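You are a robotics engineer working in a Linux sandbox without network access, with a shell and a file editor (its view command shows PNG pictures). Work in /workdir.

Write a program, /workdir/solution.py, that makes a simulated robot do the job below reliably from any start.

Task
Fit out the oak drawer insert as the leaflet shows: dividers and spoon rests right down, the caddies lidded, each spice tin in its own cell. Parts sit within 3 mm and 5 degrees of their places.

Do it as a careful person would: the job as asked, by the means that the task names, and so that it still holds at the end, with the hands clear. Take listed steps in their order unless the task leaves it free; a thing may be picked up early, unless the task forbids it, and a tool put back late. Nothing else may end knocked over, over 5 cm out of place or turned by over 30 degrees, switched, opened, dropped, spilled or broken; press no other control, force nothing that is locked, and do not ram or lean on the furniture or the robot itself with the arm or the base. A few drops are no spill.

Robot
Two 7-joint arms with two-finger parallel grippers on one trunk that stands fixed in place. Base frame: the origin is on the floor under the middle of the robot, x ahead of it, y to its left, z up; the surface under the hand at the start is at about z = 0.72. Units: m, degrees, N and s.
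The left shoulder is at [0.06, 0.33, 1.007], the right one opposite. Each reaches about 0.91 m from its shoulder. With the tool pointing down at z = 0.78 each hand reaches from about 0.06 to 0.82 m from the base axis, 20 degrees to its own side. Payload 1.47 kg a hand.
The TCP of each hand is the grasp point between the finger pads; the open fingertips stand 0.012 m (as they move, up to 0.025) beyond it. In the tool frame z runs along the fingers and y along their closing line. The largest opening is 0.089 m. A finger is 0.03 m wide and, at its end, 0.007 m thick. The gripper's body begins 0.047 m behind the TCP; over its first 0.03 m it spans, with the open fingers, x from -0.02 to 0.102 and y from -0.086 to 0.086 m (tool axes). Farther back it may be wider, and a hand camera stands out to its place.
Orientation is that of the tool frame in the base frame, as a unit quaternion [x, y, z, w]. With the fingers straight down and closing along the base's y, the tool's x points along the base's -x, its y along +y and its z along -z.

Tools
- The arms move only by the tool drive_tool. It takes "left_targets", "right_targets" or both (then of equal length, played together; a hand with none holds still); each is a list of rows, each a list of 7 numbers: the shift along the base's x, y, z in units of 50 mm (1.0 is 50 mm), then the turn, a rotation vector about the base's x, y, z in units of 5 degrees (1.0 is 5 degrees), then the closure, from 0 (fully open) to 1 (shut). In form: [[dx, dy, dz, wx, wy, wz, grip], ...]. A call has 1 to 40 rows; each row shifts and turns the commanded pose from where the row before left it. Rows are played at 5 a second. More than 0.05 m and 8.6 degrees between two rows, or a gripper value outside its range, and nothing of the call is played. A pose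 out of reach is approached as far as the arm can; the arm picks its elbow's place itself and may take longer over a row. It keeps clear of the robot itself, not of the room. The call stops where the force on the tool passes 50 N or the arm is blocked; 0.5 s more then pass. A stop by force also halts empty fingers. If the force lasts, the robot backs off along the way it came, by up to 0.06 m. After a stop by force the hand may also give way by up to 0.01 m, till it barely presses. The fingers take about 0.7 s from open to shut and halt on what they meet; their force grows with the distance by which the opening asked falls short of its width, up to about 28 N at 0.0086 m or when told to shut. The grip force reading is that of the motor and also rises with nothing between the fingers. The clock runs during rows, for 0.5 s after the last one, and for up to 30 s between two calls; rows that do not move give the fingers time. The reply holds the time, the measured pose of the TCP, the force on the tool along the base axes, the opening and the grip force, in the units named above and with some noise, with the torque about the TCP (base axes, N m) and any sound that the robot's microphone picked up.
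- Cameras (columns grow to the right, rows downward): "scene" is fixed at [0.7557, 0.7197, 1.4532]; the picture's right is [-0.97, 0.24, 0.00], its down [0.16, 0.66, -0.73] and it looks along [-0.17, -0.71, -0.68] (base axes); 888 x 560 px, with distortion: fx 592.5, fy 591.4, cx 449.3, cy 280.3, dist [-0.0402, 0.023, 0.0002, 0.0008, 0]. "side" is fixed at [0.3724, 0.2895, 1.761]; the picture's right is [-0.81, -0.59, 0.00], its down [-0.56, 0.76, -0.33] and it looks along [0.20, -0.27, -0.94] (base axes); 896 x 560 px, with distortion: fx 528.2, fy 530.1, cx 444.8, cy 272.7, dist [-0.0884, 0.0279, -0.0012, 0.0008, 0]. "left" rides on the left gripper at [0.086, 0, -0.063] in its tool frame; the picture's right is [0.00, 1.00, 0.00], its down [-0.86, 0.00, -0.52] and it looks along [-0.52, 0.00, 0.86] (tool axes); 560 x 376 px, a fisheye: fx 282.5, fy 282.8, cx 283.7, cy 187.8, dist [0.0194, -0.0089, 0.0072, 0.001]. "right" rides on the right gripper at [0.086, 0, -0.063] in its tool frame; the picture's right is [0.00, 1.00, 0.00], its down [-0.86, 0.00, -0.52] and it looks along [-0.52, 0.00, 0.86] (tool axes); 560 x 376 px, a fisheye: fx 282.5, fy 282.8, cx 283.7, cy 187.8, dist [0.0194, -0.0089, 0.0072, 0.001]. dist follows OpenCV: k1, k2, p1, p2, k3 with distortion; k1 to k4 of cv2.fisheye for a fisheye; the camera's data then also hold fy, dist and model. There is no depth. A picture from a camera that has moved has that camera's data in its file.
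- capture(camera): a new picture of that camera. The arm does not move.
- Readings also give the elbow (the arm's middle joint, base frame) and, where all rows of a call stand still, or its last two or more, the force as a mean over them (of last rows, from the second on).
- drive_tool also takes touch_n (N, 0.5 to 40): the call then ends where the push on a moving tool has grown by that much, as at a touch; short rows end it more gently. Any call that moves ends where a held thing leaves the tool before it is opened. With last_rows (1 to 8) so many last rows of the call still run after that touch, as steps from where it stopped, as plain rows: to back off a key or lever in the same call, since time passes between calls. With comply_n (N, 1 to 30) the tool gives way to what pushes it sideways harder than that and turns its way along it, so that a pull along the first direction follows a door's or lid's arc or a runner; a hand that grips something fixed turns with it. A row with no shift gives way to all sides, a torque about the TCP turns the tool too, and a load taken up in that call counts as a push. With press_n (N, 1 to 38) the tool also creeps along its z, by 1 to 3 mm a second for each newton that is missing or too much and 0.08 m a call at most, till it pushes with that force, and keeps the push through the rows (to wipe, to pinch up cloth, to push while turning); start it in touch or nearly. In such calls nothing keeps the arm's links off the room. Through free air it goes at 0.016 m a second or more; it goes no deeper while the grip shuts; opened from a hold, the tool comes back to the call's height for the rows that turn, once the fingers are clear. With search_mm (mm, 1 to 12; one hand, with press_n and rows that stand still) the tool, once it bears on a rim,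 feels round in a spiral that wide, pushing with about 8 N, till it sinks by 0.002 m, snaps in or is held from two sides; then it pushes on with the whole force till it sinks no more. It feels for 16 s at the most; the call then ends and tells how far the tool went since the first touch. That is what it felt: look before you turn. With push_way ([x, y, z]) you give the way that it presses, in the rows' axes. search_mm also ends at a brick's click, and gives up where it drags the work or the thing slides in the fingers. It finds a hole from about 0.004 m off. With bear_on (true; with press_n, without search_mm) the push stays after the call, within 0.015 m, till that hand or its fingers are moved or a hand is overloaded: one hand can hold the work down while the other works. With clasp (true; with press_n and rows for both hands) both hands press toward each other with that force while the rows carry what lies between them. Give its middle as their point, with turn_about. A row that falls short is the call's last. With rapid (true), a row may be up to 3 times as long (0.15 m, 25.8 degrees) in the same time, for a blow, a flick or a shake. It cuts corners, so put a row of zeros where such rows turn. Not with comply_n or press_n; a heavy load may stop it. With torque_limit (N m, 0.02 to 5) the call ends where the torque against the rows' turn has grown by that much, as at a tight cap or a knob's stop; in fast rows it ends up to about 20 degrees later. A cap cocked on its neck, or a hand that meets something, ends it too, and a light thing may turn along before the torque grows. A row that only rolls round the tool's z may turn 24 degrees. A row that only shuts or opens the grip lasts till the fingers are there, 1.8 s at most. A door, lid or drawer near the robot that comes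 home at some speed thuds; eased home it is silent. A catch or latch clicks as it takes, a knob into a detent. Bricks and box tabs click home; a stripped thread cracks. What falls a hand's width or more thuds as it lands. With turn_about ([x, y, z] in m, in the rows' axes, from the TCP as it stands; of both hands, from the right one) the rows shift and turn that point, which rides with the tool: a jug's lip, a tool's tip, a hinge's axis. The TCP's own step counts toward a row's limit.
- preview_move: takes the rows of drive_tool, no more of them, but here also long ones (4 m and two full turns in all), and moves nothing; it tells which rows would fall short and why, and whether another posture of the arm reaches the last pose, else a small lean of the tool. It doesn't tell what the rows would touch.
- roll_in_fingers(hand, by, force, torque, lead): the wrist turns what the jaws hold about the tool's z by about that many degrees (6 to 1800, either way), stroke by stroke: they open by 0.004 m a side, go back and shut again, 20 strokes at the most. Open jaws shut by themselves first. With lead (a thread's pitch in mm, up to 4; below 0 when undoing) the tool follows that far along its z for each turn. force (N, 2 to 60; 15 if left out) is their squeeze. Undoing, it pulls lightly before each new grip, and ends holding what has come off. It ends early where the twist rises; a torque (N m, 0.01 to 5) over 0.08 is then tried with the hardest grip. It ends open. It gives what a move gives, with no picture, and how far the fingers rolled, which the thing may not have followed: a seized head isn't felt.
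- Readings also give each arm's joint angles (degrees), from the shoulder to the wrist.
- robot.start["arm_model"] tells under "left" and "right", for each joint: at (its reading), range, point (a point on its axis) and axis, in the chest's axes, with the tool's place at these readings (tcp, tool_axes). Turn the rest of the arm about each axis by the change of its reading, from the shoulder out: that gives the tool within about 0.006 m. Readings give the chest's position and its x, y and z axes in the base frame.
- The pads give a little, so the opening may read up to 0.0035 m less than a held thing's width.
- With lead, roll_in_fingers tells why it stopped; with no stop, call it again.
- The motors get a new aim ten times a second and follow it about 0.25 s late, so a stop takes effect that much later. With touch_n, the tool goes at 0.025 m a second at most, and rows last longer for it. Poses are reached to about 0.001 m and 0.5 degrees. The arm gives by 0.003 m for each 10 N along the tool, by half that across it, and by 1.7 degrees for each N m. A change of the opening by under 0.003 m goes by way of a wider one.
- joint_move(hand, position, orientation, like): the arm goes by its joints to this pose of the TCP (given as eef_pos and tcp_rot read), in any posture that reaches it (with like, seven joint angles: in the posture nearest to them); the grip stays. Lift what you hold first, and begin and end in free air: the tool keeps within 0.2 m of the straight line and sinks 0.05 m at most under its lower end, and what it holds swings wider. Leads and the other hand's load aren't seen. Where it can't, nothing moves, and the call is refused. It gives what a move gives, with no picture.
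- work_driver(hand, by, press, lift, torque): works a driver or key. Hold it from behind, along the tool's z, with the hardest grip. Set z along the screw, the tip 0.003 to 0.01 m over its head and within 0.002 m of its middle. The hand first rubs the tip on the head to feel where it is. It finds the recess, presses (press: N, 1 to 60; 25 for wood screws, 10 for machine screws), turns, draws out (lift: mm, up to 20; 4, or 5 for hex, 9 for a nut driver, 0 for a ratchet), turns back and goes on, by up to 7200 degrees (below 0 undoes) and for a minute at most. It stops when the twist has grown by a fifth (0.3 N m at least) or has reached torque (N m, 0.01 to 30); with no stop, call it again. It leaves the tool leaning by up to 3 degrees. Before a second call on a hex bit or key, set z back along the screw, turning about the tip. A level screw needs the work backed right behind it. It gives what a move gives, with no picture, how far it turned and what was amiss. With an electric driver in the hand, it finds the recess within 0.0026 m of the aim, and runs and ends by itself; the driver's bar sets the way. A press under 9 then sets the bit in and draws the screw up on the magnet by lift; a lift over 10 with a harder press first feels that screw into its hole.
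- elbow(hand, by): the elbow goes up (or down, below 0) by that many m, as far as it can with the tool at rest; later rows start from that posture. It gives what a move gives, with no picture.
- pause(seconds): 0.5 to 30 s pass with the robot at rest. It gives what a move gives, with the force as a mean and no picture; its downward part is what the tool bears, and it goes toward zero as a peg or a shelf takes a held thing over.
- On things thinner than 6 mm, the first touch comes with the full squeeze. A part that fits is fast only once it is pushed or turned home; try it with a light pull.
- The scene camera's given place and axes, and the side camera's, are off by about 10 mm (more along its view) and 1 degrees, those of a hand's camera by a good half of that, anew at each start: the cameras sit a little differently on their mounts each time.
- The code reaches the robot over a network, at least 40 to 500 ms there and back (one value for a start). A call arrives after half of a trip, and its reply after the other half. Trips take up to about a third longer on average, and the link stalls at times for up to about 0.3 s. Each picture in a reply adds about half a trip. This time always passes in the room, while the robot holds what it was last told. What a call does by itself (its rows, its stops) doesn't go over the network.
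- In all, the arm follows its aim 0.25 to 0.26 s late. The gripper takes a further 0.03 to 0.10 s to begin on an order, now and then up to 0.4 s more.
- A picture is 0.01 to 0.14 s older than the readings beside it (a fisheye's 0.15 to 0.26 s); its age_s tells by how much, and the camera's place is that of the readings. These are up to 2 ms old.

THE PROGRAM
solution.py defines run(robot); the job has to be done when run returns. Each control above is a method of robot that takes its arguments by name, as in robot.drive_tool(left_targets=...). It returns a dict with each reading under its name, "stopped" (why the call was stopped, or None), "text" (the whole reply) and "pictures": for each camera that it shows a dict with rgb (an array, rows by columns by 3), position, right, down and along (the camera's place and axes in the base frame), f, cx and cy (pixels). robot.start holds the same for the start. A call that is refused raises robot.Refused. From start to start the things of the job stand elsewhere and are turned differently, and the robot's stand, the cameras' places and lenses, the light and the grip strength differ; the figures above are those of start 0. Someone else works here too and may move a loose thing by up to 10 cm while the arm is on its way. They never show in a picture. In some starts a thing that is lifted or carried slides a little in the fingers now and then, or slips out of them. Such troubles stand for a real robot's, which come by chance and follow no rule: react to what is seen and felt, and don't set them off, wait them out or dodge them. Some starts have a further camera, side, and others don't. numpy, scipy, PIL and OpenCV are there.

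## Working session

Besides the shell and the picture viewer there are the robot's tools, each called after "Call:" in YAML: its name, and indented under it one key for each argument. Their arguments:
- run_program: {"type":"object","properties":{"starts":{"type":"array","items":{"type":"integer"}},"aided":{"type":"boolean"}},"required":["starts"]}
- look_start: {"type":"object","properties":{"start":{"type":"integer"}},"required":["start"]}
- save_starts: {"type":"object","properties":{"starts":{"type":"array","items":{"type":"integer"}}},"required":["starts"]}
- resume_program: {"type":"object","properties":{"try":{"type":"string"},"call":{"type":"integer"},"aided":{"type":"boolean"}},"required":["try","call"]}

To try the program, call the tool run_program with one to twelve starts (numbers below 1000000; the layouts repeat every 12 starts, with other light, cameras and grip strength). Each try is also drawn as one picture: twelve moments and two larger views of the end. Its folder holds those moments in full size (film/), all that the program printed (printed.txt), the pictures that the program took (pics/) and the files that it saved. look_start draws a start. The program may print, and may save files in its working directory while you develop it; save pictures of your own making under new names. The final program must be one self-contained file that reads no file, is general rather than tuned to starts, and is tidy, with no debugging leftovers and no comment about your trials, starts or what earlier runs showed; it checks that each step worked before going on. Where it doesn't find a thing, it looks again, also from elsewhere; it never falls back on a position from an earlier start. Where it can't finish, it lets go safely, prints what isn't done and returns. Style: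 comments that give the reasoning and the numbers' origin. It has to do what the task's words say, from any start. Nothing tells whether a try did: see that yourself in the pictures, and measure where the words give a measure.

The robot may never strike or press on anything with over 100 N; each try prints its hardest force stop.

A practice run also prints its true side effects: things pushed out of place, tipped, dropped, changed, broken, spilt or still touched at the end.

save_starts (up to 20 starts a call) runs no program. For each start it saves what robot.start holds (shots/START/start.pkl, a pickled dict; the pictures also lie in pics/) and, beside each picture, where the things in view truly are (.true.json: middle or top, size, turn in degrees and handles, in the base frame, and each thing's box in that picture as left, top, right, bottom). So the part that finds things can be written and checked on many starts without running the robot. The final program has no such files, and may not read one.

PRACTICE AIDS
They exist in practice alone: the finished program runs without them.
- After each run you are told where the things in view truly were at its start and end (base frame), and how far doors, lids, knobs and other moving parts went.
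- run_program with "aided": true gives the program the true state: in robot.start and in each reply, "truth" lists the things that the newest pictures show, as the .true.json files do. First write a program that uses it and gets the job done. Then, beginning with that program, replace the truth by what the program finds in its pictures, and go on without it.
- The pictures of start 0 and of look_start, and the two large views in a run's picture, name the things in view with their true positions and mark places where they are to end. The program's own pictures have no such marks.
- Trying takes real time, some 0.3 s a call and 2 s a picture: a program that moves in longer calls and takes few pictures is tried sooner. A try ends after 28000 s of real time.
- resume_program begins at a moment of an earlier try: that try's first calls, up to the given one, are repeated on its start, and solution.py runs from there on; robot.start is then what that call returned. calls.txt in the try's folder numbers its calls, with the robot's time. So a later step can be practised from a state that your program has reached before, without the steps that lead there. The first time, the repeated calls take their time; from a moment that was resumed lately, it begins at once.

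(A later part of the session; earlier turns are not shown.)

```bash
cd /workdir; sed -n 288,335p src/70_job.py; cat src/40_arms.py
```

```text
        # No part weighs over 1.5 N: a push of 4 N means that it has jammed.
        self.arms.move({hand: pose(shift) @ tool}, 5, touch_n=4)
        self.arms.move({hand: pose(-3 * unit(shift)) @ hand.at})
        self.bench.lose(part, pose((hand.at - tool)[:3, 3] * (1, 1, 0)) @ part.at)
        return True

    def drag(self, part):
        """Press on a part's top and draw it out of a corner; returns False if that doesn't help."""
        pull = self.planner.drag(part)
        if pull is None:
            return False
        hand, tool, shift = pull
        log("drag", part.name, hand.name, hand.angles(tool).round(), tool[:3, 3].round(), shift.round())  #D
        self.come_beside(part, {hand: tool})
        if self.arms.move({hand: raised(tool, -12)}, 1.5, touch_n=3):
            # The fingers cling to wood better than wood does, once they press far harder than it weighs.
            self.arms.move({hand: pose(shift) @ hand.at}, 2, press_n=6)
        self.bench.lose(part, pose((hand.at - tool)[:3, 3] * (1, 1, 0)) @ part.at)
        return True

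    def clasp(self, part):
        """Lift a long divider that no grip suits by its ends, between both hands, and lay it down
        in the open; returns False if that can't be done."""
        arms, plan = self.arms, self.planner.clasp(part)
        if plan is None:
            return False
        tools, shift = plan
        log("clasp", part.name, [(h.angles(t).round(), t[:3, 3].round()) for h, t in tools.items()], shift.round())  #D
        self.come_beside(part, tools)
        inward = {hand: unit((part.middle - tool[:3, 3]) * (1, 1, 0)) for hand, tool in tools.items()}
        if not arms.move({hand: pose((RUN_UP + 6) * inward[hand]) @ tools[hand] for hand in tools}, 1.5, touch_n=4):
            raise Mishap(f"the fingers didn't get the {part.name}")
        # The hands press only within a call, so 40 rows do it all: press, up, across, down to 3 mm over the table.
        swept = np.vstack(np.linspace(part.corners, part.corners + shift, 30))
        up = (self.bench.top_under(swept, 30, part) + 25 - part.corners[:, 2].min()) * UP
        legs = ((3, 0 * UP), (8, up), (20, shift * (1, 1, 0)), (9, (shift[2] + 3) * UP - up))
        rows = [np.r_[leg / count, 0, 0, 0] for count, leg in legs for _ in range(count)]
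        arms.play({hand: rows for hand in tools}, press_n=10, clasp=True)
        self.bench.lose(part, pose(np.mean([hand.at - tool for hand, tool in tools.items()], 0)[:3, 3]) @ part.at)
        arms.move({hand: pose(-12 * inward[hand]) @ hand.at for hand in tools}, 3)
        return True

    def take_over(self, part, plan):
        """Pass the load to the other hand, which comes in along its fingers, the last 60 mm by touch."""
        arms, (giver,), ((taker, hold),) = self.arms, self.load.holds, plan.holds.items()
        tool, width = part.at @ hold, self.load.width
        log("take over", taker.name, taker.angles(tool).round(), plan.width, hold[:3, 3].round())  #D
        arms.open_to([taker], plan.width + 2 * GAP)


# ================================================================ the arms

WIDEST = 88.9               # the open hand's reading
WRIST, REACH = 247, 712     # the last joint lies 247 mm behind the TCP and gets 725 mm from the shoulder
FOLDED = 230                # with the wrist any nearer to the shoulder, the forearm swings out to the wall
DOWNWARD = np.diag([1.0, -1.0, -1.0])
CAMERA = pose((86, 0, -63), turn(0, -31, 0) @ turn(0, 0, 90))       # in the tool frame, as given


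class Mishap(Exception):
    """Something didn't work; what it concerns has to be looked at again."""


def attitude(yaw, tilt_x=0.0, tilt_y=0.0):
    """The tool pointing down with its camera toward a bearing, then tilted about the base's x and y."""
    return turn(tilt_x, tilt_y, 0) @ turn(0, 0, yaw) @ DOWNWARD


class Hand:
    """One arm's latest readings, its camera's calibration, and what poses it can take."""

    def __init__(self, name, side):
        self.name, self.side = name, side
        self.shoulder = np.array([60, 330 * side, 1007.0])
        self.closure, self.parked = 0.0, False
        self.mount_error, self.white = np.eye(4), np.ones(3)

    def read(self, reply):
        def get(key):
            return np.array(reply[f"{self.name}_{key}"])
        self.at = pose(1000 * get("eef_pos"), Rotation.from_quat(get("tcp_rot")).as_matrix())
        self.opening, self.squeeze = 1000 * float(get("opening")), float(get("finger_force"))
        self.force, self.swivel = get("wrist_force"), get("joint angles")[2]

    def arm(self, tools):
        """From the shoulder to the wrist, were the tool at these poses."""
        return tools[..., :3, 3] - WRIST * tools[..., :3, 2] - self.shoulder

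    def twist(self, tools):
        """From the arm's bearing to the camera's, with the tool's tilt taken out. The last joint's
        stops lie at 175 degrees either way, where the camera points at the shoulder."""
        x, z = tools[..., :3, 0], tools[..., :3, 2]
        return wrapped(bearing(x + z * x[..., 2:] / (1.000001 - z[..., 2:])) - bearing(self.arm(tools)))

    def angles(self, tool):
        """Yaw and tilt as attitude() takes them. No turn between two such yaws runs into a stop."""
        tilt = unit(np.cross(-UP, tool[:3, 2])) * angle(-UP, tool[:3, 2])
        return np.array([bearing(self.arm(tool)) + self.twist(tool), *tilt[:2]])

    def strain(self, tools, steepest=52):
        """How awkward poses are for the arm; inf where one is out of reach, now or 70 mm higher.
        A sideways tilt takes up 0.7 of its angle from the last joint's range, and with the wrist
        close to the shoulder the elbow swings out. Tool and wrist stay behind a slanting line that
        keeps them 40 mm from the other hand where that is parked."""
        arm = self.arm(tools)
        reach = np.maximum(np.linalg.norm(arm, axis=-1), np.linalg.norm(arm + 70 * UP, axis=-1))
        twist, tilt = np.abs(self.twist(tools)), angle(tools[..., :3, 2], -UP)
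        cost = ((np.maximum(0, reach - 660) / 25) ** 2 + (np.maximum(0, 260 - arm[..., 0]) / 40) ** 2
                + (twist / 100) ** 4 + (tilt / 25) ** 2)
        own_side = (np.stack([tools[..., :3, 3], arm + self.shoulder]) @ (0.6, self.side, 0)).min(0) > 110
        possible = (own_side & (reach < REACH) & (np.linalg.norm(arm, axis=-1) > FOLDED) & (arm[..., 0] > 130)
                    & (tilt < steepest) & (twist < np.minimum(135, 160 - 0.7 * tilt)))
        return np.where(possible, cost, np.inf)

    def holds(self, width):
        """Whether the fingers press on something that wide. The pads give by up to 3.5 mm."""
        return self.squeeze > 3 and -4.5 < self.opening - width < 3.5


class Arms:
    """Both arms behind a few plain moves. All moves start from the measured pose."""

    def __init__(self, robot):
        self.robot = robot
        self.hands = self.left, self.right = Hand("left", 1), Hand("right", -1)
        self.read(robot.start)

    def other(self, hand):
        return self.right if hand is self.left else self.left

    def read(self, reply):
        for hand in self.hands:
            hand.read(reply)
        log_reply(reply)  #D
        return reply["stopped"]

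    def play(self, rows, **options):
        """Play rows (mm and degrees) for one or both hands; returns why they were stopped, or None."""
        for first in range(0, max(map(len, rows.values())), 40):
            targets = {f"{hand.name}_targets": [[*map(float, row / np.repeat([50, 5], 3)), hand.closure]
                                                for row in own[first:first + 40]] for hand, own in rows.items()}
            stopped = self.read(self.robot.drive_tool(**targets, **options))
            if stopped:
                return stopped
        return None

    def move(self, targets, step=45, rigid=False, **options):
        """Straight to a pose for each hand, in rows of at most step mm and 8 degrees (50 and 8.6 are
        allowed). With rigid, the second hand keeps its place to the first all the way."""
        ends = {hand: [np.r_[t[:3, 3], hand.angles(t)] for t in (hand.at, tool)] for hand, tool in targets.items()}
        count = int(np.ceil(max(max(1, np.linalg.norm((b - a)[:3]) / step, np.abs(b - a)[3:].sum() / 8)
                                for a, b in ends.values())))
        paths = {hand: [pose(p[:3], attitude(*p[3:])) for p in np.linspace(a, b, count + 1)]
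                 for hand, (a, b) in ends.items()}
        lead = next(iter(paths.values()))
        for hand in targets:
            hand.parked = False
            if rigid:
                paths[hand] = [tool @ inverse(lead[0]) @ hand.at for tool in lead]
        rows = {hand: [difference(b, a) for a, b in zip(path, path[1:])] for hand, path in paths.items()}
        return self.play(rows, **options)

    def go(self, targets, step=45):
        """A move through free air, which has to arrive. It is taken up again only if nothing pushes back."""
        for _ in range(2):
            stopped = self.move(targets, step)
            if not stopped and all(np.linalg.norm(difference(tool, hand.at)[:3]) < 8 for hand, tool in targets.items()):
                return
            if stopped or any(np.linalg.norm(hand.force) > 5 for hand in targets):
                break
        raise Mishap(f"a move didn't arrive ({stopped or 'it fell short'})")

    def settle(self, targets, within):
        """Friction in the joints leaves a move 1 to 3 mm short, and a full correction overshoots:
        take up 70 percent of the error until it is within limits (three shifts, three turns)."""
        for _ in range(5):
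            errors = {hand: difference(tool, hand.at) for hand, tool in targets.items()}
            if (all((np.abs(error) < within).all() for error in errors.values())
                    or self.play({hand: [0.7 * np.clip(error, -4, 4)] for hand, error in errors.items()})):
                return

    def open_to(self, hands, opening):
        for hand in hands:
            hand.closure = float(np.clip(1 - opening / WIDEST, 0, 1))
        # The fingers may start 0.5 s late and need 0.7 s for their whole way.
        self.play({hand: [np.zeros(6)] * 4 for hand in hands})

    def look(self, hand):
        # A picture is up to 0.26 s older than the pose given with it: stand still first.
        self.play({hand: [np.zeros(6)]})
        reply = self.robot.capture(camera=hand.name)
        log_picture(reply, hand)  #D
        return View(reply["pictures"][hand.name], hand)

    def raise_elbow(self, hand):
        """Left to itself the elbow wanders sideways over many moves, where it can meet the wall."""
        if abs(hand.swivel) > 20:
            self.read(self.robot.elbow(hand=hand.name, by=0.2))

    def unwind(self, hand, tool):
        """Go to a pose by the joints, into the plain posture: elbow up, wrist in mid-range."""
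        shoulder, wrist = float(-hand.side * bearing(hand.arm(tool))), float(hand.side * hand.twist(tool))
        self.read(self.robot.joint_move(hand=hand.name, position=(tool[:3, 3] / 1000).tolist(),
                                        orientation=Rotation.from_matrix(tool[:3, :3]).as_quat().tolist(),
                                        like=[shoulder, -10, 0, 125, 0, 55, wrist]))


class Load:
    """A part in the fingers of one hand or both. holds: each tool's pose in the part's frame."""

    def __init__(self, arms, part, holds, width):
        self.arms, self.part, self.holds, self.width = arms, part, holds, width
        self.follow()
        self.taken_from = part.at

    def secure(self):
        return all(hand.holds(self.width) for hand in self.holds)

    def follow(self):
        """The part's pose from the hands'. Of two hands, their places say more than their turns."""
        pads = 20 * np.vstack([np.eye(3), -np.eye(3)])
        own = np.vstack([apply(hold, pads) for hold in self.holds.values()])
        there = np.vstack([apply(hand.at, pads) for hand in self.holds])
        rotation = Rotation.align_vectors(there - there.mean(0), own - own.mean(0))[0].as_matrix()
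        self.part.at = pose(there.mean(0) - rotation @ own.mean(0), rotation)

    def above(self, at, height):
        """A pose of the part raised, if need be, till it and the hands are all above a height."""
        points = [apply(hold, hand_shape(self.width).points) for hold in self.holds.values()]
        return raised(at, max(0, height - apply(at, np.vstack([self.part.shape.corners, *points]))[:, 2].min()))

    def move(self, at, step, **options):
        """Move the part straight to a pose and check that it is still held; returns why it was stopped."""
        change = at @ inverse(self.part.at)
        stopped = self.arms.move({hand: change @ hand.at for hand in self.holds}, step, rigid=True, **options)
        self.follow()
        if not self.secure():
            raise Mishap(f"the {self.part.name} has left the fingers")
        return stopped

    def carry(self, at, step=20):
        """Take the part through free air, as Arms.go does a hand."""
        for _ in range(2):
            stopped = self.move(at, step)
            if not stopped and np.linalg.norm(difference(at, self.part.at)[:3]) < 8:
                return
            if np.linalg.norm(sum(hand.force for hand in self.holds)) > 5:
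                break
        raise Mishap(f"the {self.part.name} didn't arrive ({stopped or 'it fell short'})")

    def settle(self, at, within):
        """As Arms.settle, for the part's foot."""
        for _ in range(10):
            error = difference(at, self.part.at)
            log("settle", error.round(2).tolist())  #D
            if (np.abs(error) < within).all() or self.move(nudged(self.part.at, 0.7 * error, self.part.at[:3, 3]), 5):
                return
```

```bash
cd /workdir; cat src/50_bench.py; cat dev/end021.py | head -60; cat dev/q6.py; cat dev/q5.py
```

```text
# ================================================================ what stands where

# The share of its edges that a picture bears out is 0.6 to 0.9 for a thing in its true pose. From
# SEEN on a fit is believed, from FAIR on even among strange things, and from SURE on no better one is sought.
SEEN, FAIR, SURE = 0.4, 0.53, 0.65
BENCH = np.array([(240, -570), (860, 490)])     # the part of the table that the hands can reach


class Part(Thing):
    """The insert or one of its parts, with what has become of it so far."""

    def __init__(self, kind):
        super().__init__(kind.shape, None, kind.name)
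        self.kind = kind
        self.place = self.seat = None   # once it is fitted: the number of its place, its pose in the insert
        self.checked = False            # seen there from all round
        self.last = None                # its last pose, if it has ever gone astray
        self.failed = []                # tool poses with which it couldn't be picked up or pushed

    def tried(self, tools):
        """How often each of these tool poses has failed, give or take 12 degrees and 6 mm."""
        return sum((np.abs(tools - failed)[..., :3, :] < (0.2, 0.2, 0.2, 6)).all((-1, -2)) for failed in self.failed)


class Bench:
    """What is known of the things on the table."""

    def __init__(self):
        self.table = 720.0              # as given; the calibration measures it
        self.insert = Part(INSERT)
        self.parts = [Part(place.kind) for place in LEAFLET]
        self.racks, self.spots = [], []

    def scene(self, *without):
        return [t for t in [self.insert] + self.parts + self.racks if t.at is not None and t not in without]

    def missing(self):
        return [p for p in [self.insert] + self.parts if p.at is None and p.place is None]

    def put(self, part, at):
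        """Note a part's pose, or None for one that has gone astray. The insert takes its parts along."""
        if at is None and part.at is not None:
            part.last = part.at
        part.at, part.place, part.checked = at, None, False
        for fitted in self.parts:
            if fitted.place is not None:
                fitted.at = None if self.insert.at is None else self.insert.at @ fitted.seat

    def lose(self, part, likely=None):
        """Note that a part has to be looked for, from a likely pose or else from where it was."""
        self.put(part, part.at if likely is None else likely)
        self.put(part, None)

    def note_layout(self):
        """Note the racks, which the dividers stand in, and where on the table the kit's parts stood."""
        for kind in (LONG, CROSS):
            poses = [p.at for p in self.parts if p.kind is kind and p.at is not None]
            if poses:
                at = pose(np.mean(poses, 0)[:3, 3], poses[0][:3, :3])
                slots = sorted((inverse(at) @ other)[1, 3] for other in poses)
                self.racks.append(Thing(Shape(rack_solids(kind.shape.size[0], slots)), at, "rack"))
        self.spots = [thing.middle for thing in self.scene()]

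    # ------------------------------------------------------------ room

    def top_under(self, points, margin, part):
        """Height of the highest thing, but for the part, within a margin of the verticals through points."""
        return max([self.table] + [t.corners[:, 2].max() for t in self.scene(part) if t.beside(points).min() < margin])

    def openness(self, part, at):
        """How freely a part would lie at a pose: its points' mean distance from other things, of
        which 40 mm is all that fingers need, less what it lies beyond the reach of an upright hand."""
        points = apply(at, part.shape.points[::len(part.shape.points) // 60])
        room = np.min([thing.beside(points) for thing in self.scene(part)], 0)
        return np.clip(room, -10, 40).mean() - max(0, apply(at, part.shape.middle)[0] - 740) / 3

    def outside(self, points):
        """How far points lie beyond the outermost parts' middles. Out there stand things that
        aren't modelled: the leaflet, the wall, and other people's work."""
        known = np.array(self.spots + [thing.middle for thing in self.scene()])[:, :2]
        return np.maximum(points[..., :2] - known.max(0), (BENCH[0, 0], known[:, 1].min()) - points[..., :2]).max(-1)

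    def clearance(self, tools, points, part):
        """For each tool pose, the distance of the hand's points from all but the part (up to 8 mm)."""
        points = points @ tools[:, :3, :3].transpose(0, 2, 1) + tools[:, None, :3, 3]
        height = points[..., 2] - self.table
        # The hand keeps within a funnel that opens upward from 50 mm outside the kit.
        distance = np.minimum(np.minimum(height, 8), np.minimum(50 + 0.4 * height, 130) - self.outside(points))
        low = (height < 130) & (distance.min(1) > 0)[:, None]
        if low.any():
            points, nearest = points[low], distance[low]
            least, most = points.min(0) - 8, points.max(0) + 8
            for thing in self.scene(part):
                if (thing.corners.max(0) > least).all() and (thing.corners.min(0) < most).all():
                    nearest = np.minimum(nearest, thing.distance(points))
            distance[low] = nearest
        return distance.min(1)

    def gap(self, shape, at, part, share=0.02):
        """How far a shape at a pose is from the table and from all but the part; below 0 if more
        than a share of it is sunk in."""
        points = apply(at, shape.points)
        core = apply(at, shape.points - 2 * shape.normals.sum(1))       # 2 mm inside its edges
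        others = self.scene(part)
        if points[:, 2].min() < self.table - 3 or any((t.distance(core) < -0.5).mean() > share for t in others):
            return -1.0
        return max(0, min([points[:, 2].min() - self.table] + [t.distance(points).min() for t in others]))

    # ------------------------------------------------------------ finding things

    def best_fit(self, part, poses, views, doubt):
        """Fit a part from each of some poses; the best of those in which it could lie, with its support."""
        best, scene, length = (0.0, poses[0]), self.scene(), part.shape.size[0]
        guesses = [Thing(part.shape, at) for at in poses]
        ranked = sorted(((fit(guess, views, scene, doubt), guess) for guess in guesses), key=lambda found: -found[0])
        for score, guess in ranked[:8]:
            # It may have caught on the wrong one of like edges, such as teeth or a board's two faces:
            # it is shifted about, slid along its length and rolled round that, while that helps.
            before = 0.4 * SEEN
            while score > max(before + 0.02, 0.6 * best[0]) and best[0] < SURE:
                before, axes = score, guess.at[:3, :3]
                own = np.abs(np.kron(np.eye(2), axes.T)) @ doubt
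                fit(guess, views, scene, doubt, (11, 11, 0, 0, 0, 200 / part.shape.size.max()))
                for search in ((0, 7, 7, 14, 0, 0), (length / 8, 0, 0, 0, 0, 0)):
                    score = fit(guess, views, scene, own, tuple(search * (own > 2)), axes)
            gap = self.gap(part.shape, guess.at, part)
            log("candidate", part.name, round(score, 2), show(guess.at), round(gap, 1))  #D
            if score > best[0] and 0 <= gap < RACK + 2:
                best = (score, guess.at)
        return best

    def seek(self, part, views, area, lies, level, rises, doubt, count):
        """The best fit from the count likeliest poses that differ, or from its flips."""
        kind, poses = part.kind, []
        for at in proposals(kind, lies, level, rises, views, area, self.scene()):
            if (not any(np.less(kind.mismatch(at, other), (10, 20)).all() for other in poses)
                    and self.gap(kind.shape, raised(at, 3), part, 0.25) >= 0):
                poses.append(at)
            if len(poses) == count:
                break
        if not poses:
            return 0.0, None
        best = self.best_fit(part, poses, views, doubt)
        flipped = [best[1] @ flip for flip in kind.flips if len(lies) > 1 or flip[2, 2] > 0.9]
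        return max(best, self.best_fit(part, flipped, views, doubt), key=lambda found: found[0]) if flipped else best

    def find(self, part, views, area=BENCH):
        """Look for a part that stands upright, on the table or in its rack."""
        level = self.table + RACK * (part.kind in (LONG, CROSS))
        score, at = self.seek(part, views, area, [np.eye(3)], level, 0, (5, 5, 1, 0.01, 0.01, 5), 5)
        log("find", part.name, round(score, 2), at is not None and show(at))  #D
        if score > SEEN:
            self.put(part, at)
        elif part.last is None and score > 0.7 * SEEN:
            part.last = at              # too faint to believe, but the first place to look again

    def find_fallen(self, part, views, area):
        """Look for a part in any pose, up to 75 mm over the table: about as it last was, flat on
        a face, or else leaning. A likelier way to lie wins unless another fits clearly better."""
        flat = [lie for lie in part.kind.lies if np.abs(lie[2]).max() > 0.9999]
        free, level = (5, 5, 5, 10, 10, 10), (5, 5, 5, 0.01, 0.01, 5)
        # The insert and the racks have many long oak edges, on which a divider would seem to fit.
        views = [view.knowing(self.scene()) for view in views]
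        score, at = (0.0, None) if part.last is None else self.best_fit(part, [part.last], views, free)
        for lies, rises, doubt, count in ((flat, 15, level, 10), (part.kind.lies, 12, free, 24)):
            if score < SURE:
                found = self.seek(part, views, area, lies, self.table, rises, doubt, count)
                log("hunt", count, part.name, round(found[0], 2), found[1] is not None and show(found[1]))  #D
                if found[0] > score + 0.04:
                    score, at = found
        log("fallen", part.name, round(score, 2), at is not None and show(at))  #D
        # Outside the kit, other things may look a little like a part: a fit has to be better there.
        if score > SEEN and (score > FAIR or self.outside(apply(at, part.shape.middle)) < 50):
            ways = [at @ flip for flip in CADDY.flips if part.kind is CADDY]
            self.put(part, max([at] + ways, key=lambda way: gape(way, views, self.scene())) if ways else at)

    def confirm(self, part, views):
        """Refine a resting part's pose in new views; returns whether they bear it out."""
        guess, radius, scene = Thing(part.shape, part.at), part.shape.size.max() / 2, self.scene(part)
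        # If someone has moved it a little, some of its edges may fit on others: a poor fit is tried farther off.
        for reach in (6, 22):
            score = fit(guess, views, scene, (2, 2, 0.2, 0.01, 0.01, min(3, 100 / radius)),
                        (reach, reach, 0, 0, 0, min(6, 350 / radius)))
            if score > FAIR:
                break
        log("confirm", part.name, round(score, 2), delta(guess.at, part.at))  #D
        seen = score > 0.8 * SEEN and (part.kind is not CADDY or gape(guess.at, views, scene) > -0.3)
        if seen:
            self.put(part, guess.at)
        return seen

    def take_in(self, part, views, spot):
        """Look for a part in views about a spot, and see whether the loose things there still stand as they did."""
        area = np.array([spot[:2] - 130, spot[:2] + 130])
        near = [p for p in [self.insert] + self.parts if p.at is not None and p.place is None
                and p.distance(np.array([[*spot[:2], p.middle[2]]]), 999.0)[0] < 110]
        # The insert goes first, as it hides most; the others last, as the part may be hiding them.
        for thing in sorted(near + [part], key=lambda p: (p is not self.insert, p is not part)):
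            if thing.at is None or not self.confirm(thing, views):
                self.lose(thing)
                (self.find if thing is self.insert else self.find_fallen)(thing, views, area)
from lib import *
# true end poses from the tool's reply: x y yaw; order: insert, 2 long, 2 cross, 3 rests, pepper, paprika, thyme, curry, 2 caddies, 2 lids
D={
91:"581 5 -98|547 10 -98|615 0 -98|573 -49 -8|563 -118 -8|664 89 -8|595 98 -8|525 109 -8|568 -83 0|559 -152 0|502 -74 0|491 -142 0|638 -92 -98|627 -162 -98|639 -91 -98|627 -162 -98",
92:"600 -10 -95|565 -6 -95|634 -13 -95|595 -65 -5|589 -133 -5|678 78 -5|609 84 -5|539 91 -5|592 -98 0|586 -167 0|524 -92 0|517 -161 0|661 -105 -95|655 -172 -5|660 -104 -95|656 -172 -95",
93:"549 -21 -94|515 -19 -94|583 -24 -94|546 -77 -4|541 -145 -4|623 68 -4|555 73 -4|486 77 -3|543 -111 0|541 -179 0|474 -106 0|471 -175 0|613 -115 -93|609 -184 -3|613 -116 -93|608 -185 -93",
94:"546 -16 -94|512 -14 -94|581 -19 -94|543 -72 -4|538 -140 -4|622 73 -4|553 77 -4|484 83 -4|542 -107 0|535 -175 0|472 -102 0|467 -169 0|609 -111 -93|606 -178 -94|609 -110 -93|606 -178 -94",
95:"571 -1 -81|537 -6 -81|605 5 -81|580 -55 9|591 -123 9|624 103 9|556 92 10|489 81 9|586 -89 0|597 -158 0|517 -100 0|529 -169 0|654 -77 -80|665 -147 -80|654 -76 -80|666 -146 -81",
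96:"571 -1 -104|538 7 -104|605 -9 -104|558 -55 -14|541 -121 -14|661 73 -14|594 90 -14|527 107 -14|550 -87 0|533 -154 0|483 -71 0|466 -138 0|618 -104 -104|602 -170 -104|618 -104 -104|602 -170 -104",
97:"565 16 -97|530 20 -96|599 12 -96|559 -39 -6|551 -107 -6|575 110 -6|644 103 -6|507 118 -7|554 -72 0|547 -141 0|486 -64 0|478 -133 0|623 -80 -96|616 -149 -97|624 -79 -96|616 -148 -97",
98:"552 9 -100|518 15 -100|586 3 -100|543 -45 -10|531 -113 -10|636 90 -10|569 102 -10|501 114 -10|537 -79 0|525 -148 0|470 -67 0|457 -136 0|606 -93 -100|593 -158 -100|606 -93 -100|592 -158 -100",
99:"577 -3 -85|543 -6 -85|611 0 -85|582 -58 5|587 -127 5|639 97 5|569 91 5|501 85 5|584 -93 0|589 -161 0|516 -99 0|521 -167 0|654 -87 -85|658 -156 -85|654 -86 -85|658 -156 -85",
100:"555 -5 -104|521 3 -104|588 -14 -104|542 -58 -14|524 -126 -14|645 70 -14|578 86 -14|512 103 -14|534 -92 0|516 -159 0|465 -75 0|448 -142 0|600 -109 -104|583 -176 -14|600 -110 -104|583 -177 -104",
101:"548 3 -97|515 7 -97|583 -1 -97|541 -52 -7|533 -120 -7|628 88 -7|561 96 -7|492 105 -7|537 -86 0|530 -154 0|469 -76 0|461 -146 0|607 -95 -97|596 -163 -8|607 -95 -97|596 -163 -98",
102:"591 12 -83|557 8 -83|626 16 -83|598 -43 7|607 -111 7|649 114 7|581 106 7|512 97 7|602 -75 0|610 -145 0|533 -84 0|541 -152 0|671 -67 -83|680 -135 -83|672 -67 -83|680 -134 -83"}
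K=[LONG]*2+[CROSS]*2+[REST]*3+[TINS[k] for k in('pepper','paprika','thyme','curry')]+[CADDY]*2+[LID]*2
def check(D):
  for s,t in D.items():
    P=np.array([r.split() for r in t.split('|')],float)
    # the insert's yaw is told to 1 degree only: take it within that from the dividers and rests
    def errs(c,y):
        I=pose((*c,0),turn(0,0,y)); return np.array([min((np.linalg.norm((I@pl.seat)[:2,3]-p[:2]),abs(wrapped(p[2]-yaw(I@pl.seat),k.period)) if k.period>15 else 0) for pl in LEAFLET if pl.kind is k) for k,p in zip(K,P[1:])])
    y=min(P[0,2]+np.linspace(-.5,.5,11),key=lambda y:(errs(P[0,:2],y)[:7,0]**2).sum())
    e=errs(P[0,:2],y); print(s,'worst %.1f mm (%s), %.1f deg'%(e[:,0].max(),K[e[:,0].argmax()].name,e[:,1].max()),e[:,0].round(1))
if __name__=='__main__': check(D)
from end021 import *
def signed(D):
  A=[]
  for s,t in D.items():
    P=np.array([r.split() for r in t.split('|')],float)
    def errs(c,y):
        I=pose((*c,0),turn(0,0,y)); return np.array([min((apply(inverse(I),[*p[:2],0])[:2]-pl.seat[:2,3] for pl in LEAFLET if pl.kind is k),key=np.linalg.norm) for k,p in zip(K,P[1:])])
    c,y=min((((P[0,:2]+d),P[0,2]+dy) for dy in np.linspace(-.5,.5,11) for d in itertools.product(np.linspace(-.5,.5,5),repeat=2)),key=lambda a:(errs(*a)[:7]**2).sum())
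    e=errs(c,y); A.append(e); print(s,'tins',e[7:11].round(1).tolist(),'cad',e[11:13].round(1).tolist(),'lid',e[13:].round(1).tolist())
  A=np.array(A); print('mean',A.mean(0).round(1).tolist()); print('sd',A.std(0).round(1).tolist())
if __name__=='__main__': signed(D)
from lib import *
import re
for run in sys.argv[1:]:
    out=[]; seats=[]; step=''
    for l in open(f'/workdir/runs/{run}/log.txt'):
        m=re.search(r'==== (step|inspect) (\d+)',l)
        if m: step=m.group(1)[0]+m.group(2)
        m=re.search(r'accept (caddy|lid) \[ *([\d.]+) +([\d.]+) *\] \[(.*)\]',l)
        if m and float(m.group(2))<5:
            v=np.array(m.group(4).split(),float); out.append('%s%s(%.1f %.1f)'%(step+' ' if not out or last!=step else '',m.group(1)[0],*v[:2])); last=step
    print(run[-2:],' '.join(out))
```

```bash
cd /workdir; cat src/60_plans.py
```

```text
# ================================================================ choosing grips

GAP, TIGHT = 5, 2.5     # mm between each open pad and a part: as a rule, and where room is scarce
RUN_UP = 7              # mm behind a part at which the fingers come down to push it

# holds: each tool's pose in the part's frame. place: where the part is to go. lean: how the closing
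# fingers will turn the part, in its frame. relay: a plan for the other hand, which takes over at place.
Plan = collections.namedtuple("Plan", "cost holds width place lean relay", defaults=(np.eye(4), None))
NO_PLAN = Plan(np.inf, {}, 0, None)


def cheapest(plans):
    return min((plan for plan in plans if np.isfinite(plan.cost)), key=lambda plan: plan.cost, default=None)


class Planner:
    """Chooses hands, grips and viewpoints. Costs only rank what is possible, in units where a tilt
    of 25 degrees counts 1 and a gap of 2 mm counts 6; what is impossible costs inf."""

    def __init__(self, bench, hands):
        self.bench, self.hands = bench, hands

    def room(self, tools, width, gap, part):
        """How near a hand comes to all but the part, with its fingers a gap wider than width, or shut on it."""
        tips = spots((-15, 0, 15), both_ways(width / 2, width / 2 + 7), fingertip(width))
        return self.bench.clearance(tools, np.vstack([hand_shape(width + 2 * gap).points, tips]), part)

    def cost(self, hand, tools, width, gap, part=None):
        """Strain, plus a price for coming near things. A hand is placed to 1 mm, so it needs more room than that."""
        costs = hand.strain(tools)
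        usable = np.isfinite(costs)
        if usable.any():
            room = self.room(tools[usable], width, gap, part)
            costs[usable] += np.where(room > 1, 12 / np.maximum(room, 1), np.inf)
        return costs

    def pick_cost(self, hand, tools, width, part):
        """As cost, for fingers that come down over a part: a narrow opening and a failed pose cost extra."""
        costs = self.cost(hand, tools, width, GAP, part)
        cramped = np.isinf(costs)
        costs[cramped] = 8 + self.cost(hand, tools[cramped], width, TIGHT, part)
        return costs + 15 * part.tried(tools)

    def direct(self, part, place):
        """The easiest hand and grip that suit both where the part is and a place, or None."""
        symmetries, best = part.kind.symmetries, NO_PLAN
        # The part ends turned from place by the difference of the symmetries that it is picked up and put down in.
        ends = place @ symmetries[None, :] @ symmetries.transpose(0, 2, 1)[:, None]
        turning = angle(ends[..., :3, 0], part.at[:3, 0]) / 60
        for hand, grip in itertools.product(self.hands, part.kind.grips):
            holds = symmetries @ grip.tool
            if max(hand.strain(at @ holds).min() for at in (part.at, place)) + grip.flaw < best.cost:
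                costs = (grip.flaw + turning + self.pick_cost(hand, part.at @ holds, grip.width, part)[:, None]
                         + self.cost(hand, place @ holds, grip.width, TIGHT, part))
                i, j = np.unravel_index(costs.argmin(), costs.shape)
                if costs[i, j] < best.cost:
                    best = Plan(costs[i, j], {hand: holds[i]}, grip.width, ends[i, j])
        return cheapest([best])

    def two_handed(self, part, place):
        """A long divider goes in both hands, which sets each end as well as one hand sets a small
        part. Cameras face inward. For reach the wrists swing outward, and where that isn't enough
        the divider is leaned toward the robot about its foot, as far as the rack's play allows."""
        toward_left, plans = np.sign(part.at[1, 0]), []
        for swing, lean in itertools.product((10, 15, 20, 25, 30), (0, 2, 4, 5, 6, 7, 8)):
            holds, leaning, cost = {}, pose(rotation=turn(-lean * toward_left, 0, 0)), 2 * lean
            for hand in self.hands:
                end = hand.side * toward_left       # at 158 mm it is midway between the last notch and the end
                holds[hand] = LONG.grip((0, 0, 90 - 90 * end), 8, np.array([158 * end, 0, 33]), swing).tool
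                cost += (self.pick_cost(hand, (part.at @ leaning @ holds[hand])[None], 8, part)[0]
                         + self.cost(hand, (place @ holds[hand])[None], 8, TIGHT, part)[0])
            plans.append(Plan(cost, holds, 8, place, leaning))
        return cheapest(plans)

    def into(self, part, place):
        """A plan for taking a part to its place in one go; only one that stands about upright goes so."""
        if angle(part.at[:3, 2], UP) > 25:
            return None
        if part.kind is LONG:
            return self.two_handed(part, place) if angle(part.at[:3, 0], place[:3, 0]) < 60 else None
        return self.direct(part, place)

    def free_places(self, part, rotation):
        """Poses on the table between the robot and the kit, with 45 mm of room for the fingers:
        in the given rotation, then a quarter turn from it, and the most central ones first."""
        places = []
        for lie, y, x in itertools.product((rotation, ACROSS @ rotation), (0, 100, -100, 200, -200, 300, -300),
                                           (370, 335, 300)):
            corners = part.shape.corners @ lie.T
            at = pose((x, y, self.bench.table) - np.r_[corners.mean(0)[:2], corners[:, 2].min()], lie)
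            outline = np.vstack(np.linspace(corners, corners[::-1], 12)) + at[:3, 3]
            if outline[:, 0].min() > BENCH[0, 0] and self.bench.top_under(outline, 45, part) == self.bench.table:
                places.append(at)
        return places

    def own_places(self, part, rotation):
        """For each hand, the most central free place on its own side, if there is one."""
        places = self.free_places(part, rotation)
        return {hand: at for at in places[::-1] for hand in self.hands
                if hand.side * apply(at, part.shape.middle)[1] > -1}

    def options(self, hand, part, at, picking):
        """All of a hand's ways to hold a part at a pose, as plans."""
        plans = []
        for grip in part.kind.grips:
            holds = part.kind.symmetries @ grip.tool
            costs = (self.pick_cost(hand, at @ holds, grip.width, part) if picking
                     else self.cost(hand, at @ holds, grip.width, TIGHT, part))
            plans += [Plan(grip.flaw + cost, {hand: hold}, grip.width, at)
                      for cost, hold in zip(costs, holds) if np.isfinite(cost)]
        return plans

    def meeting(self, part, first, second):
        """The first plan with the second as its relay, at the pose in the air that suits both arms best."""
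        ((giver, give),), ((taker, take),) = first.holds.items(), second.holds.items()
        # Either hand is open by GAP at some time, and neither knows the part to better than 2 mm.
        giving, taking = (hand_shape(plan.width + 2 * GAP) for plan in (first, second))
        room = Thing(giving, give).distance(apply(take, taking.points), 15.0).min()
        if room < 4:
            return NO_PLAN
        at = meeting_attitudes(taker.side) @ inverse(take)
        at[:, :3, 3] += (400, 0, self.bench.table + 190) - (at @ (give + take) / 2)[:, :3, 3]
        costs = giver.strain(at @ give, 75) + taker.strain(at @ take, 75)
        # Each wrist stays on its own side, and a long part stays about level.
        apart = taker.side * (taker.arm(at @ take) + taker.shoulder - giver.arm(at @ give) - giver.shoulder)[:, 1]
        costs[(apart < 150) | (np.ptp(at[:, 2, :3] @ part.shape.corners.T, axis=1) > 120)] = np.inf
        cost = first.cost + second.cost + costs.min() / 2 + 30 / room
        return first._replace(cost=cost, place=at[costs.argmin()], relay=second)

    def hand_over(self, part, rotation):
        """A plan for standing a part upright on a free place: one hand takes it as it lies, and the
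        other takes it over in the air, from the top."""
        best = NO_PLAN
        for taker, place in self.own_places(part, rotation).items():
            giver = self.hands[taker is self.hands[0]]
            firsts, seconds = self.options(giver, part, part.at, True), self.options(taker, part, place, False)
            if not (firsts and seconds):
                continue
            # Pairs are tried cheapest first, leaving out those whose hands' bodies would be within 130 mm.
            bodies = [np.array([apply(p.holds[hand], (0, 0, -95)) for p in ways])
                      for hand, ways in ((giver, firsts), (taker, seconds))]
            costs = np.add.outer([p.cost for p in firsts], [p.cost for p in seconds])
            costs[np.linalg.norm(bodies[0][:, None] - bodies[1], axis=2) < 130] = np.inf
            for i, j in zip(*np.unravel_index(np.argsort(costs, axis=None)[:6000], costs.shape)):
                if costs[i, j] + 4 >= best.cost:        # the meeting itself adds about 4 at the least
                    break
                best = min(best, self.meeting(part, firsts[i], seconds[j]), key=lambda plan: plan.cost)
        return cheapest([best])

    def upright(self, part, rotation):
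        """A plan for standing a part on a free place: with one hand if that is easy, else with two.
        Two hands can't turn a board right over, so one that is upside down is laid on its side first."""
        for roll in (0, 90, -90) if angle(part.at[:3, 2], UP) > 120 else (0,):
            goal = rotation @ turn(roll, 0, 0)
            alone = [self.direct(part, at) for at in self.own_places(part, goal).values()]
            plan = cheapest(plan for plan in alone if plan and plan.cost < 18) or self.hand_over(part, goal)
            if plan:
                return plan
        return None

    def shove(self, part):
        """The push with shut fingers that brings a part most into the open, as the hand, its pose
        where the push begins, and its shift; None if no push gains anything."""
        bench, best, most = self.bench, None, 1.0
        strokes, present = np.arange(0, 300, 7.5), bench.openness(part, part.at)
        # It stays on the bench, and its far end within reach of another push.
        low = np.minimum(BENCH[0], part.corners.min(0)[:2])
        high = np.maximum((790, BENCH[1, 1]), part.corners.max(0)[:2] + 5)

        def slides(at):
            corners = apply(at, part.shape.corners)[:, :2]
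            return ((corners >= low) & (corners <= high)).all() and bench.gap(part.shape, raised(at, 1), part) >= 0

        for yaw in bearing(part.at[:3, 0]) + np.arange(0, 360, 30):
            way = turn(0, 0, yaw)[:, 0]
            poses = itertools.takewhile(slides, (pose(stroke * way) @ part.at for stroke in strokes))
            gains = np.array([bench.openness(part, at) - present - s / 50 for at, s in zip(poses, strokes)] or [0])
            for hand, quarter, tilt_x, tilt_y, rise in itertools.product(
                    self.hands, range(4), (0, -20, 20), (0, -15, -30), (2, 9, 16, 22, 30)):
                rotation = attitude(yaw + 90 * quarter, tilt_x, tilt_y)
                # A finger's flat back steers the part better than its edge; a low push doesn't topple it.
                price = (quarter % 2 == 0) + rise / 15 + np.hypot(tilt_x, tilt_y) / 30
                tool = self.behind(part, way, rotation, bench.table + rise) if gains.max() - price > most else None
                if tool is not None:
                    path = np.array([pose(s * way) @ tool for s in np.r_[0, strokes[:len(gains)] + RUN_UP]])
                    costs = np.maximum.accumulate(self.cost(hand, path, 0, 0, part))[1:]
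                    worth = gains - costs / 4 - price - 10 * part.tried(tool)
                    if worth.max() > most:
                        best, most = (hand, tool, (strokes[worth.argmax()] + RUN_UP) * way), worth.max()
        return best

    def drag(self, part):
        """For a part in a corner, where no finger gets behind it: the hand, its pose with the shut
        tips just over the part's middle, and the shortest shift after which a grip suits; or None."""
        bench, sky = self.bench, part.middle + 1e5 * UP
        top = sky[2] - cast([part], sky, unit(part.middle + spots((-8, 0, 8), (-8, 0, 8)) - sky))[0].min()
        for stroke, yaw in itertools.product((22, 36, 50), bearing(bench.insert.at[:3, 0]) + np.arange(0, 360, 30)):
            shift = stroke * turn(0, 0, yaw)[:, 0]
            tools = np.array([pose((*part.middle[:2], top + 3 + fingertip(0)), attitude(yaw + 90 * quarter))
                              for quarter in range(4)])
            costs = np.array([sum(self.cost(hand, pose(share * shift) @ tools, 0, 0, part) for share in (0, 1))
                              for hand in self.hands]) + 15 * part.tried(tools)
            path = [pose(share * shift + UP) @ part.at for share in np.linspace(0.1, 1, 8)]
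            if (np.isfinite(costs.min()) and all(bench.gap(part.shape, at, part) >= 0 for at in path)
                    and any(self.options(hand, part, pose(0.8 * shift) @ part.at, True) for hand in self.hands)):
                i, j = np.unravel_index(costs.argmin(), costs.shape)
                return self.hands[i], tools[j], shift
        return None

    def clasp(self, part):
        """Where both hands' shut fingers come down to take a long divider by its ends, and the shift
        that then takes it to a free place; None if there is no room or reach for that."""
        bench, tools = self.bench, {}
        shifts = [(at - part.at)[:3, 3] for at in self.free_places(part, part.at[:3, :3])
                  if angle(at[:3, 0], part.at[:3, 0]) < 1]
        if part.kind is not LONG or not shifts:
            return None
        for hand in self.hands:
            way = unit(part.at[:3, 0] * [1, 1, 0]) * -hand.side * np.sign(part.at[1, 0])
            end = part.corners[np.argsort(part.corners @ way)[:4], 2]
            heights, least = {max(end.min(), bench.table) + 2, max(end.mean() - 10, end.min() + 2)}, np.inf
            for height, quarter, swing, lean in itertools.product(heights, range(4), (0, 10, 20), range(0, 46, 5)):
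                # For reach the wrist swings outward and leans back, which narrows the contact.
                tilt = turn(*swing * np.cross(way, UP)) @ turn(*lean * way * hand.side)
                tool = self.behind(part, way, tilt @ attitude(bearing(way) + 90 * quarter), height)
                if tool is not None:
                    stages = np.array([pose(s) @ tool for s in (0 * way, RUN_UP * way, shifts[0] + 3 * UP)])
                    cost = (self.cost(hand, stages, 0, 0, part).sum() + swing + 6 * (quarter % 2 == 0)
                            + 15 * part.tried(tool))
                    if cost < least:
                        tools[hand], least = tool, cost
        return (tools, shifts[0]) if len(tools) == 2 else None

    def behind(self, part, way, rotation, height):
        """The pose of shut fingers, with their lowest corner at a height, that is RUN_UP short of
        meeting a part on a line through its middle; None if their last 15 mm would miss it."""
        tip = spots((-15, 15), (-7, 7), fingertip(0)) @ rotation.T
        lowest = tip[tip[:, 2] < tip[:, 2].min() + 3].mean(0)
        tool = pose(np.r_[part.middle[:2] - lowest[:2], height - tip[:, 2].min()], rotation)
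        points = apply(tool, hand_shape(0).points)
        points = points[points[:, 2] < part.corners[:, 2].max() + 2]
        for back in np.arange(((part.middle - part.corners) @ way).max() + 30, 0, -2.5):
            touching = points[part.distance(points - back * way) < 0.5]
            if len(touching):
                # They must still meet it if they are 2 mm higher than planned.
                sure = (part.distance(points - (back - 3) * way + 2 * UP) < 0).any()
                return pose(-(back + RUN_UP) * way) @ tool if sure and touching[:, 2].min() < height + 15 else None
        return None

    def view(self, spot, direction, height):
        """The hand and tool pose that most easily see a spot from a direction, 235 mm off, with all
        of the hand above a height; None if neither gets there."""
        toward = Rotation.align_vectors([-direction], [UP])[0].as_matrix()
        tools = np.array([pose(spot + 235 * direction, toward @ turn(0, 0, roll)) @ inverse(CAMERA)
                          for roll in range(0, 360, 15)])
        too_low = [max(0, height - apply(tool, hand_shape(WIDEST).points)[:, 2].min()) for tool in tools]
        tools[:, :3, 3] += np.outer(too_low, direction / direction[2])
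        costs = np.array([self.cost(hand, tools, WIDEST, 0) + 2 * (hand.side * spot[1] < 0) for hand in self.hands])
        i, j = np.unravel_index(costs.argmin(), costs.shape)
        return (self.hands[i], tools[j]) if np.isfinite(costs[i, j]) else None


@functools.lru_cache(None)
def meeting_attitudes(side):
    """Tool attitudes for a hand-over: any yaw, and tilted toward the other arm's side."""
    tilts = [(0, 0)] + [(-side * tilt * np.cos(a), tilt * np.sin(a))
                        for tilt in (20, 40, 55, 70) for a in np.radians([-60, -30, 0, 30, 60])]
    return np.array([pose(rotation=attitude(yaw, *tilt)) for yaw in range(0, 360, 20) for tilt in tilts])
```

```bash
cd /workdir; ls runs | tail -15; ls runs/021_start98 runs/021_start98/pics | head -40; cat runs/021_start98/printed.txt; head -c 1500 runs/021_start98/calls.txt; wc runs/021_start98/calls.txt
```

```text
020_start88
020_start89
020_start90
021_start100
021_start101
021_start102
021_start91
021_start92
021_start93
021_start94
021_start95
021_start96
021_start97
021_start98
021_start99
runs/021_start98:
calls.txt
film
film.png
pics
printed.txt
solution.py

runs/021_start98/pics:
000_left.json
000_left.png
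000_right.json
000_right.png
000_scene.json
000_scene.png
000_side.json
000_side.png
011_left.json
011_left.png
015_left.json
015_left.png
018_left.json
018_left.png
022_left.json
022_left.png
025_left.json
025_left.png
028_left.json
028_left.png
033_left.json
033_left.png
036_left.json
036_left.png
042_right.json
042_right.png
046_right.json
046_right.png
049_right.json
049_right.png
053_right.json
Mishap: the fingers didn't get the lid
All parts are in their places.
1 0.9 s elbow
2 4.8 s joint_move
3 5.8 s elbow
4 9.8 s joint_move
5 10.9 s drive_tool
6 11.8 s joint_move
7 13.0 s drive_tool
8 13.7 s drive_tool
9 13.8 s capture
10 15.2 s drive_tool
11 15.9 s drive_tool
12 16.0 s capture
13 17.5 s drive_tool
14 18.2 s drive_tool
15 18.3 s capture
16 20.4 s drive_tool
17 21.9 s drive_tool
18 22.0 s capture
19 23.4 s drive_tool
20 24.1 s drive_tool
21 24.2 s capture
22 25.8 s drive_tool
23 26.5 s drive_tool
24 26.6 s capture
25 27.4 s elbow
26 28.8 s drive_tool
27 29.5 s drive_tool
28 29.7 s capture
29 31.1 s drive_tool
30 31.8 s drive_tool
31 31.9 s capture
32 34.6 s drive_tool
33 37.0 s joint_move
34 38.2 s drive_tool
35 39.0 s drive_tool
36 39.0 s capture
37 40.6 s drive_tool
38 41.3 s drive_tool
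39 41.4 s capture
40 42.8 s drive_tool
41 43.5 s drive_tool
42 43.5 s capture
43 45.7 s drive_tool
44 47.2 s drive_tool
45 47.2 s capture
46 48.6 s drive_tool
47 49.4 s drive_tool
48 49.4 s capture
49 51.8 s drive_tool
50 53.3 s drive_tool
51 53.3 s capture
52 54.7 s drive_tool
53 55.5 s drive_tool
54 55.5 s capture
55 56.9 s drive_tool
56 57.6 s drive_tool
57 57.7 s capture
58 63.4 s drive_tool
59 64.1 s drive_tool
60 64.2 s capture
61 66.0 s drive_tool
62 66.7 s drive_tool
63 67.5 s drive_tool
64 67.5 s capture
65 71.5 s drive_tool
66 72.3 s drive_tool
67 73.0 s drive_tool
68 73.1 s capture
69 73.9 s drive_tool
70 74.7 s elbow
71 77.9 s drive_tool
72 78.6 s drive_tool
73 78.7 s capture
74 79.7 s elbow
75 81.1 s drive_tool
76 81.8 s drive_tool
77  702  2808 15481 runs/021_start98/calls.txt
```

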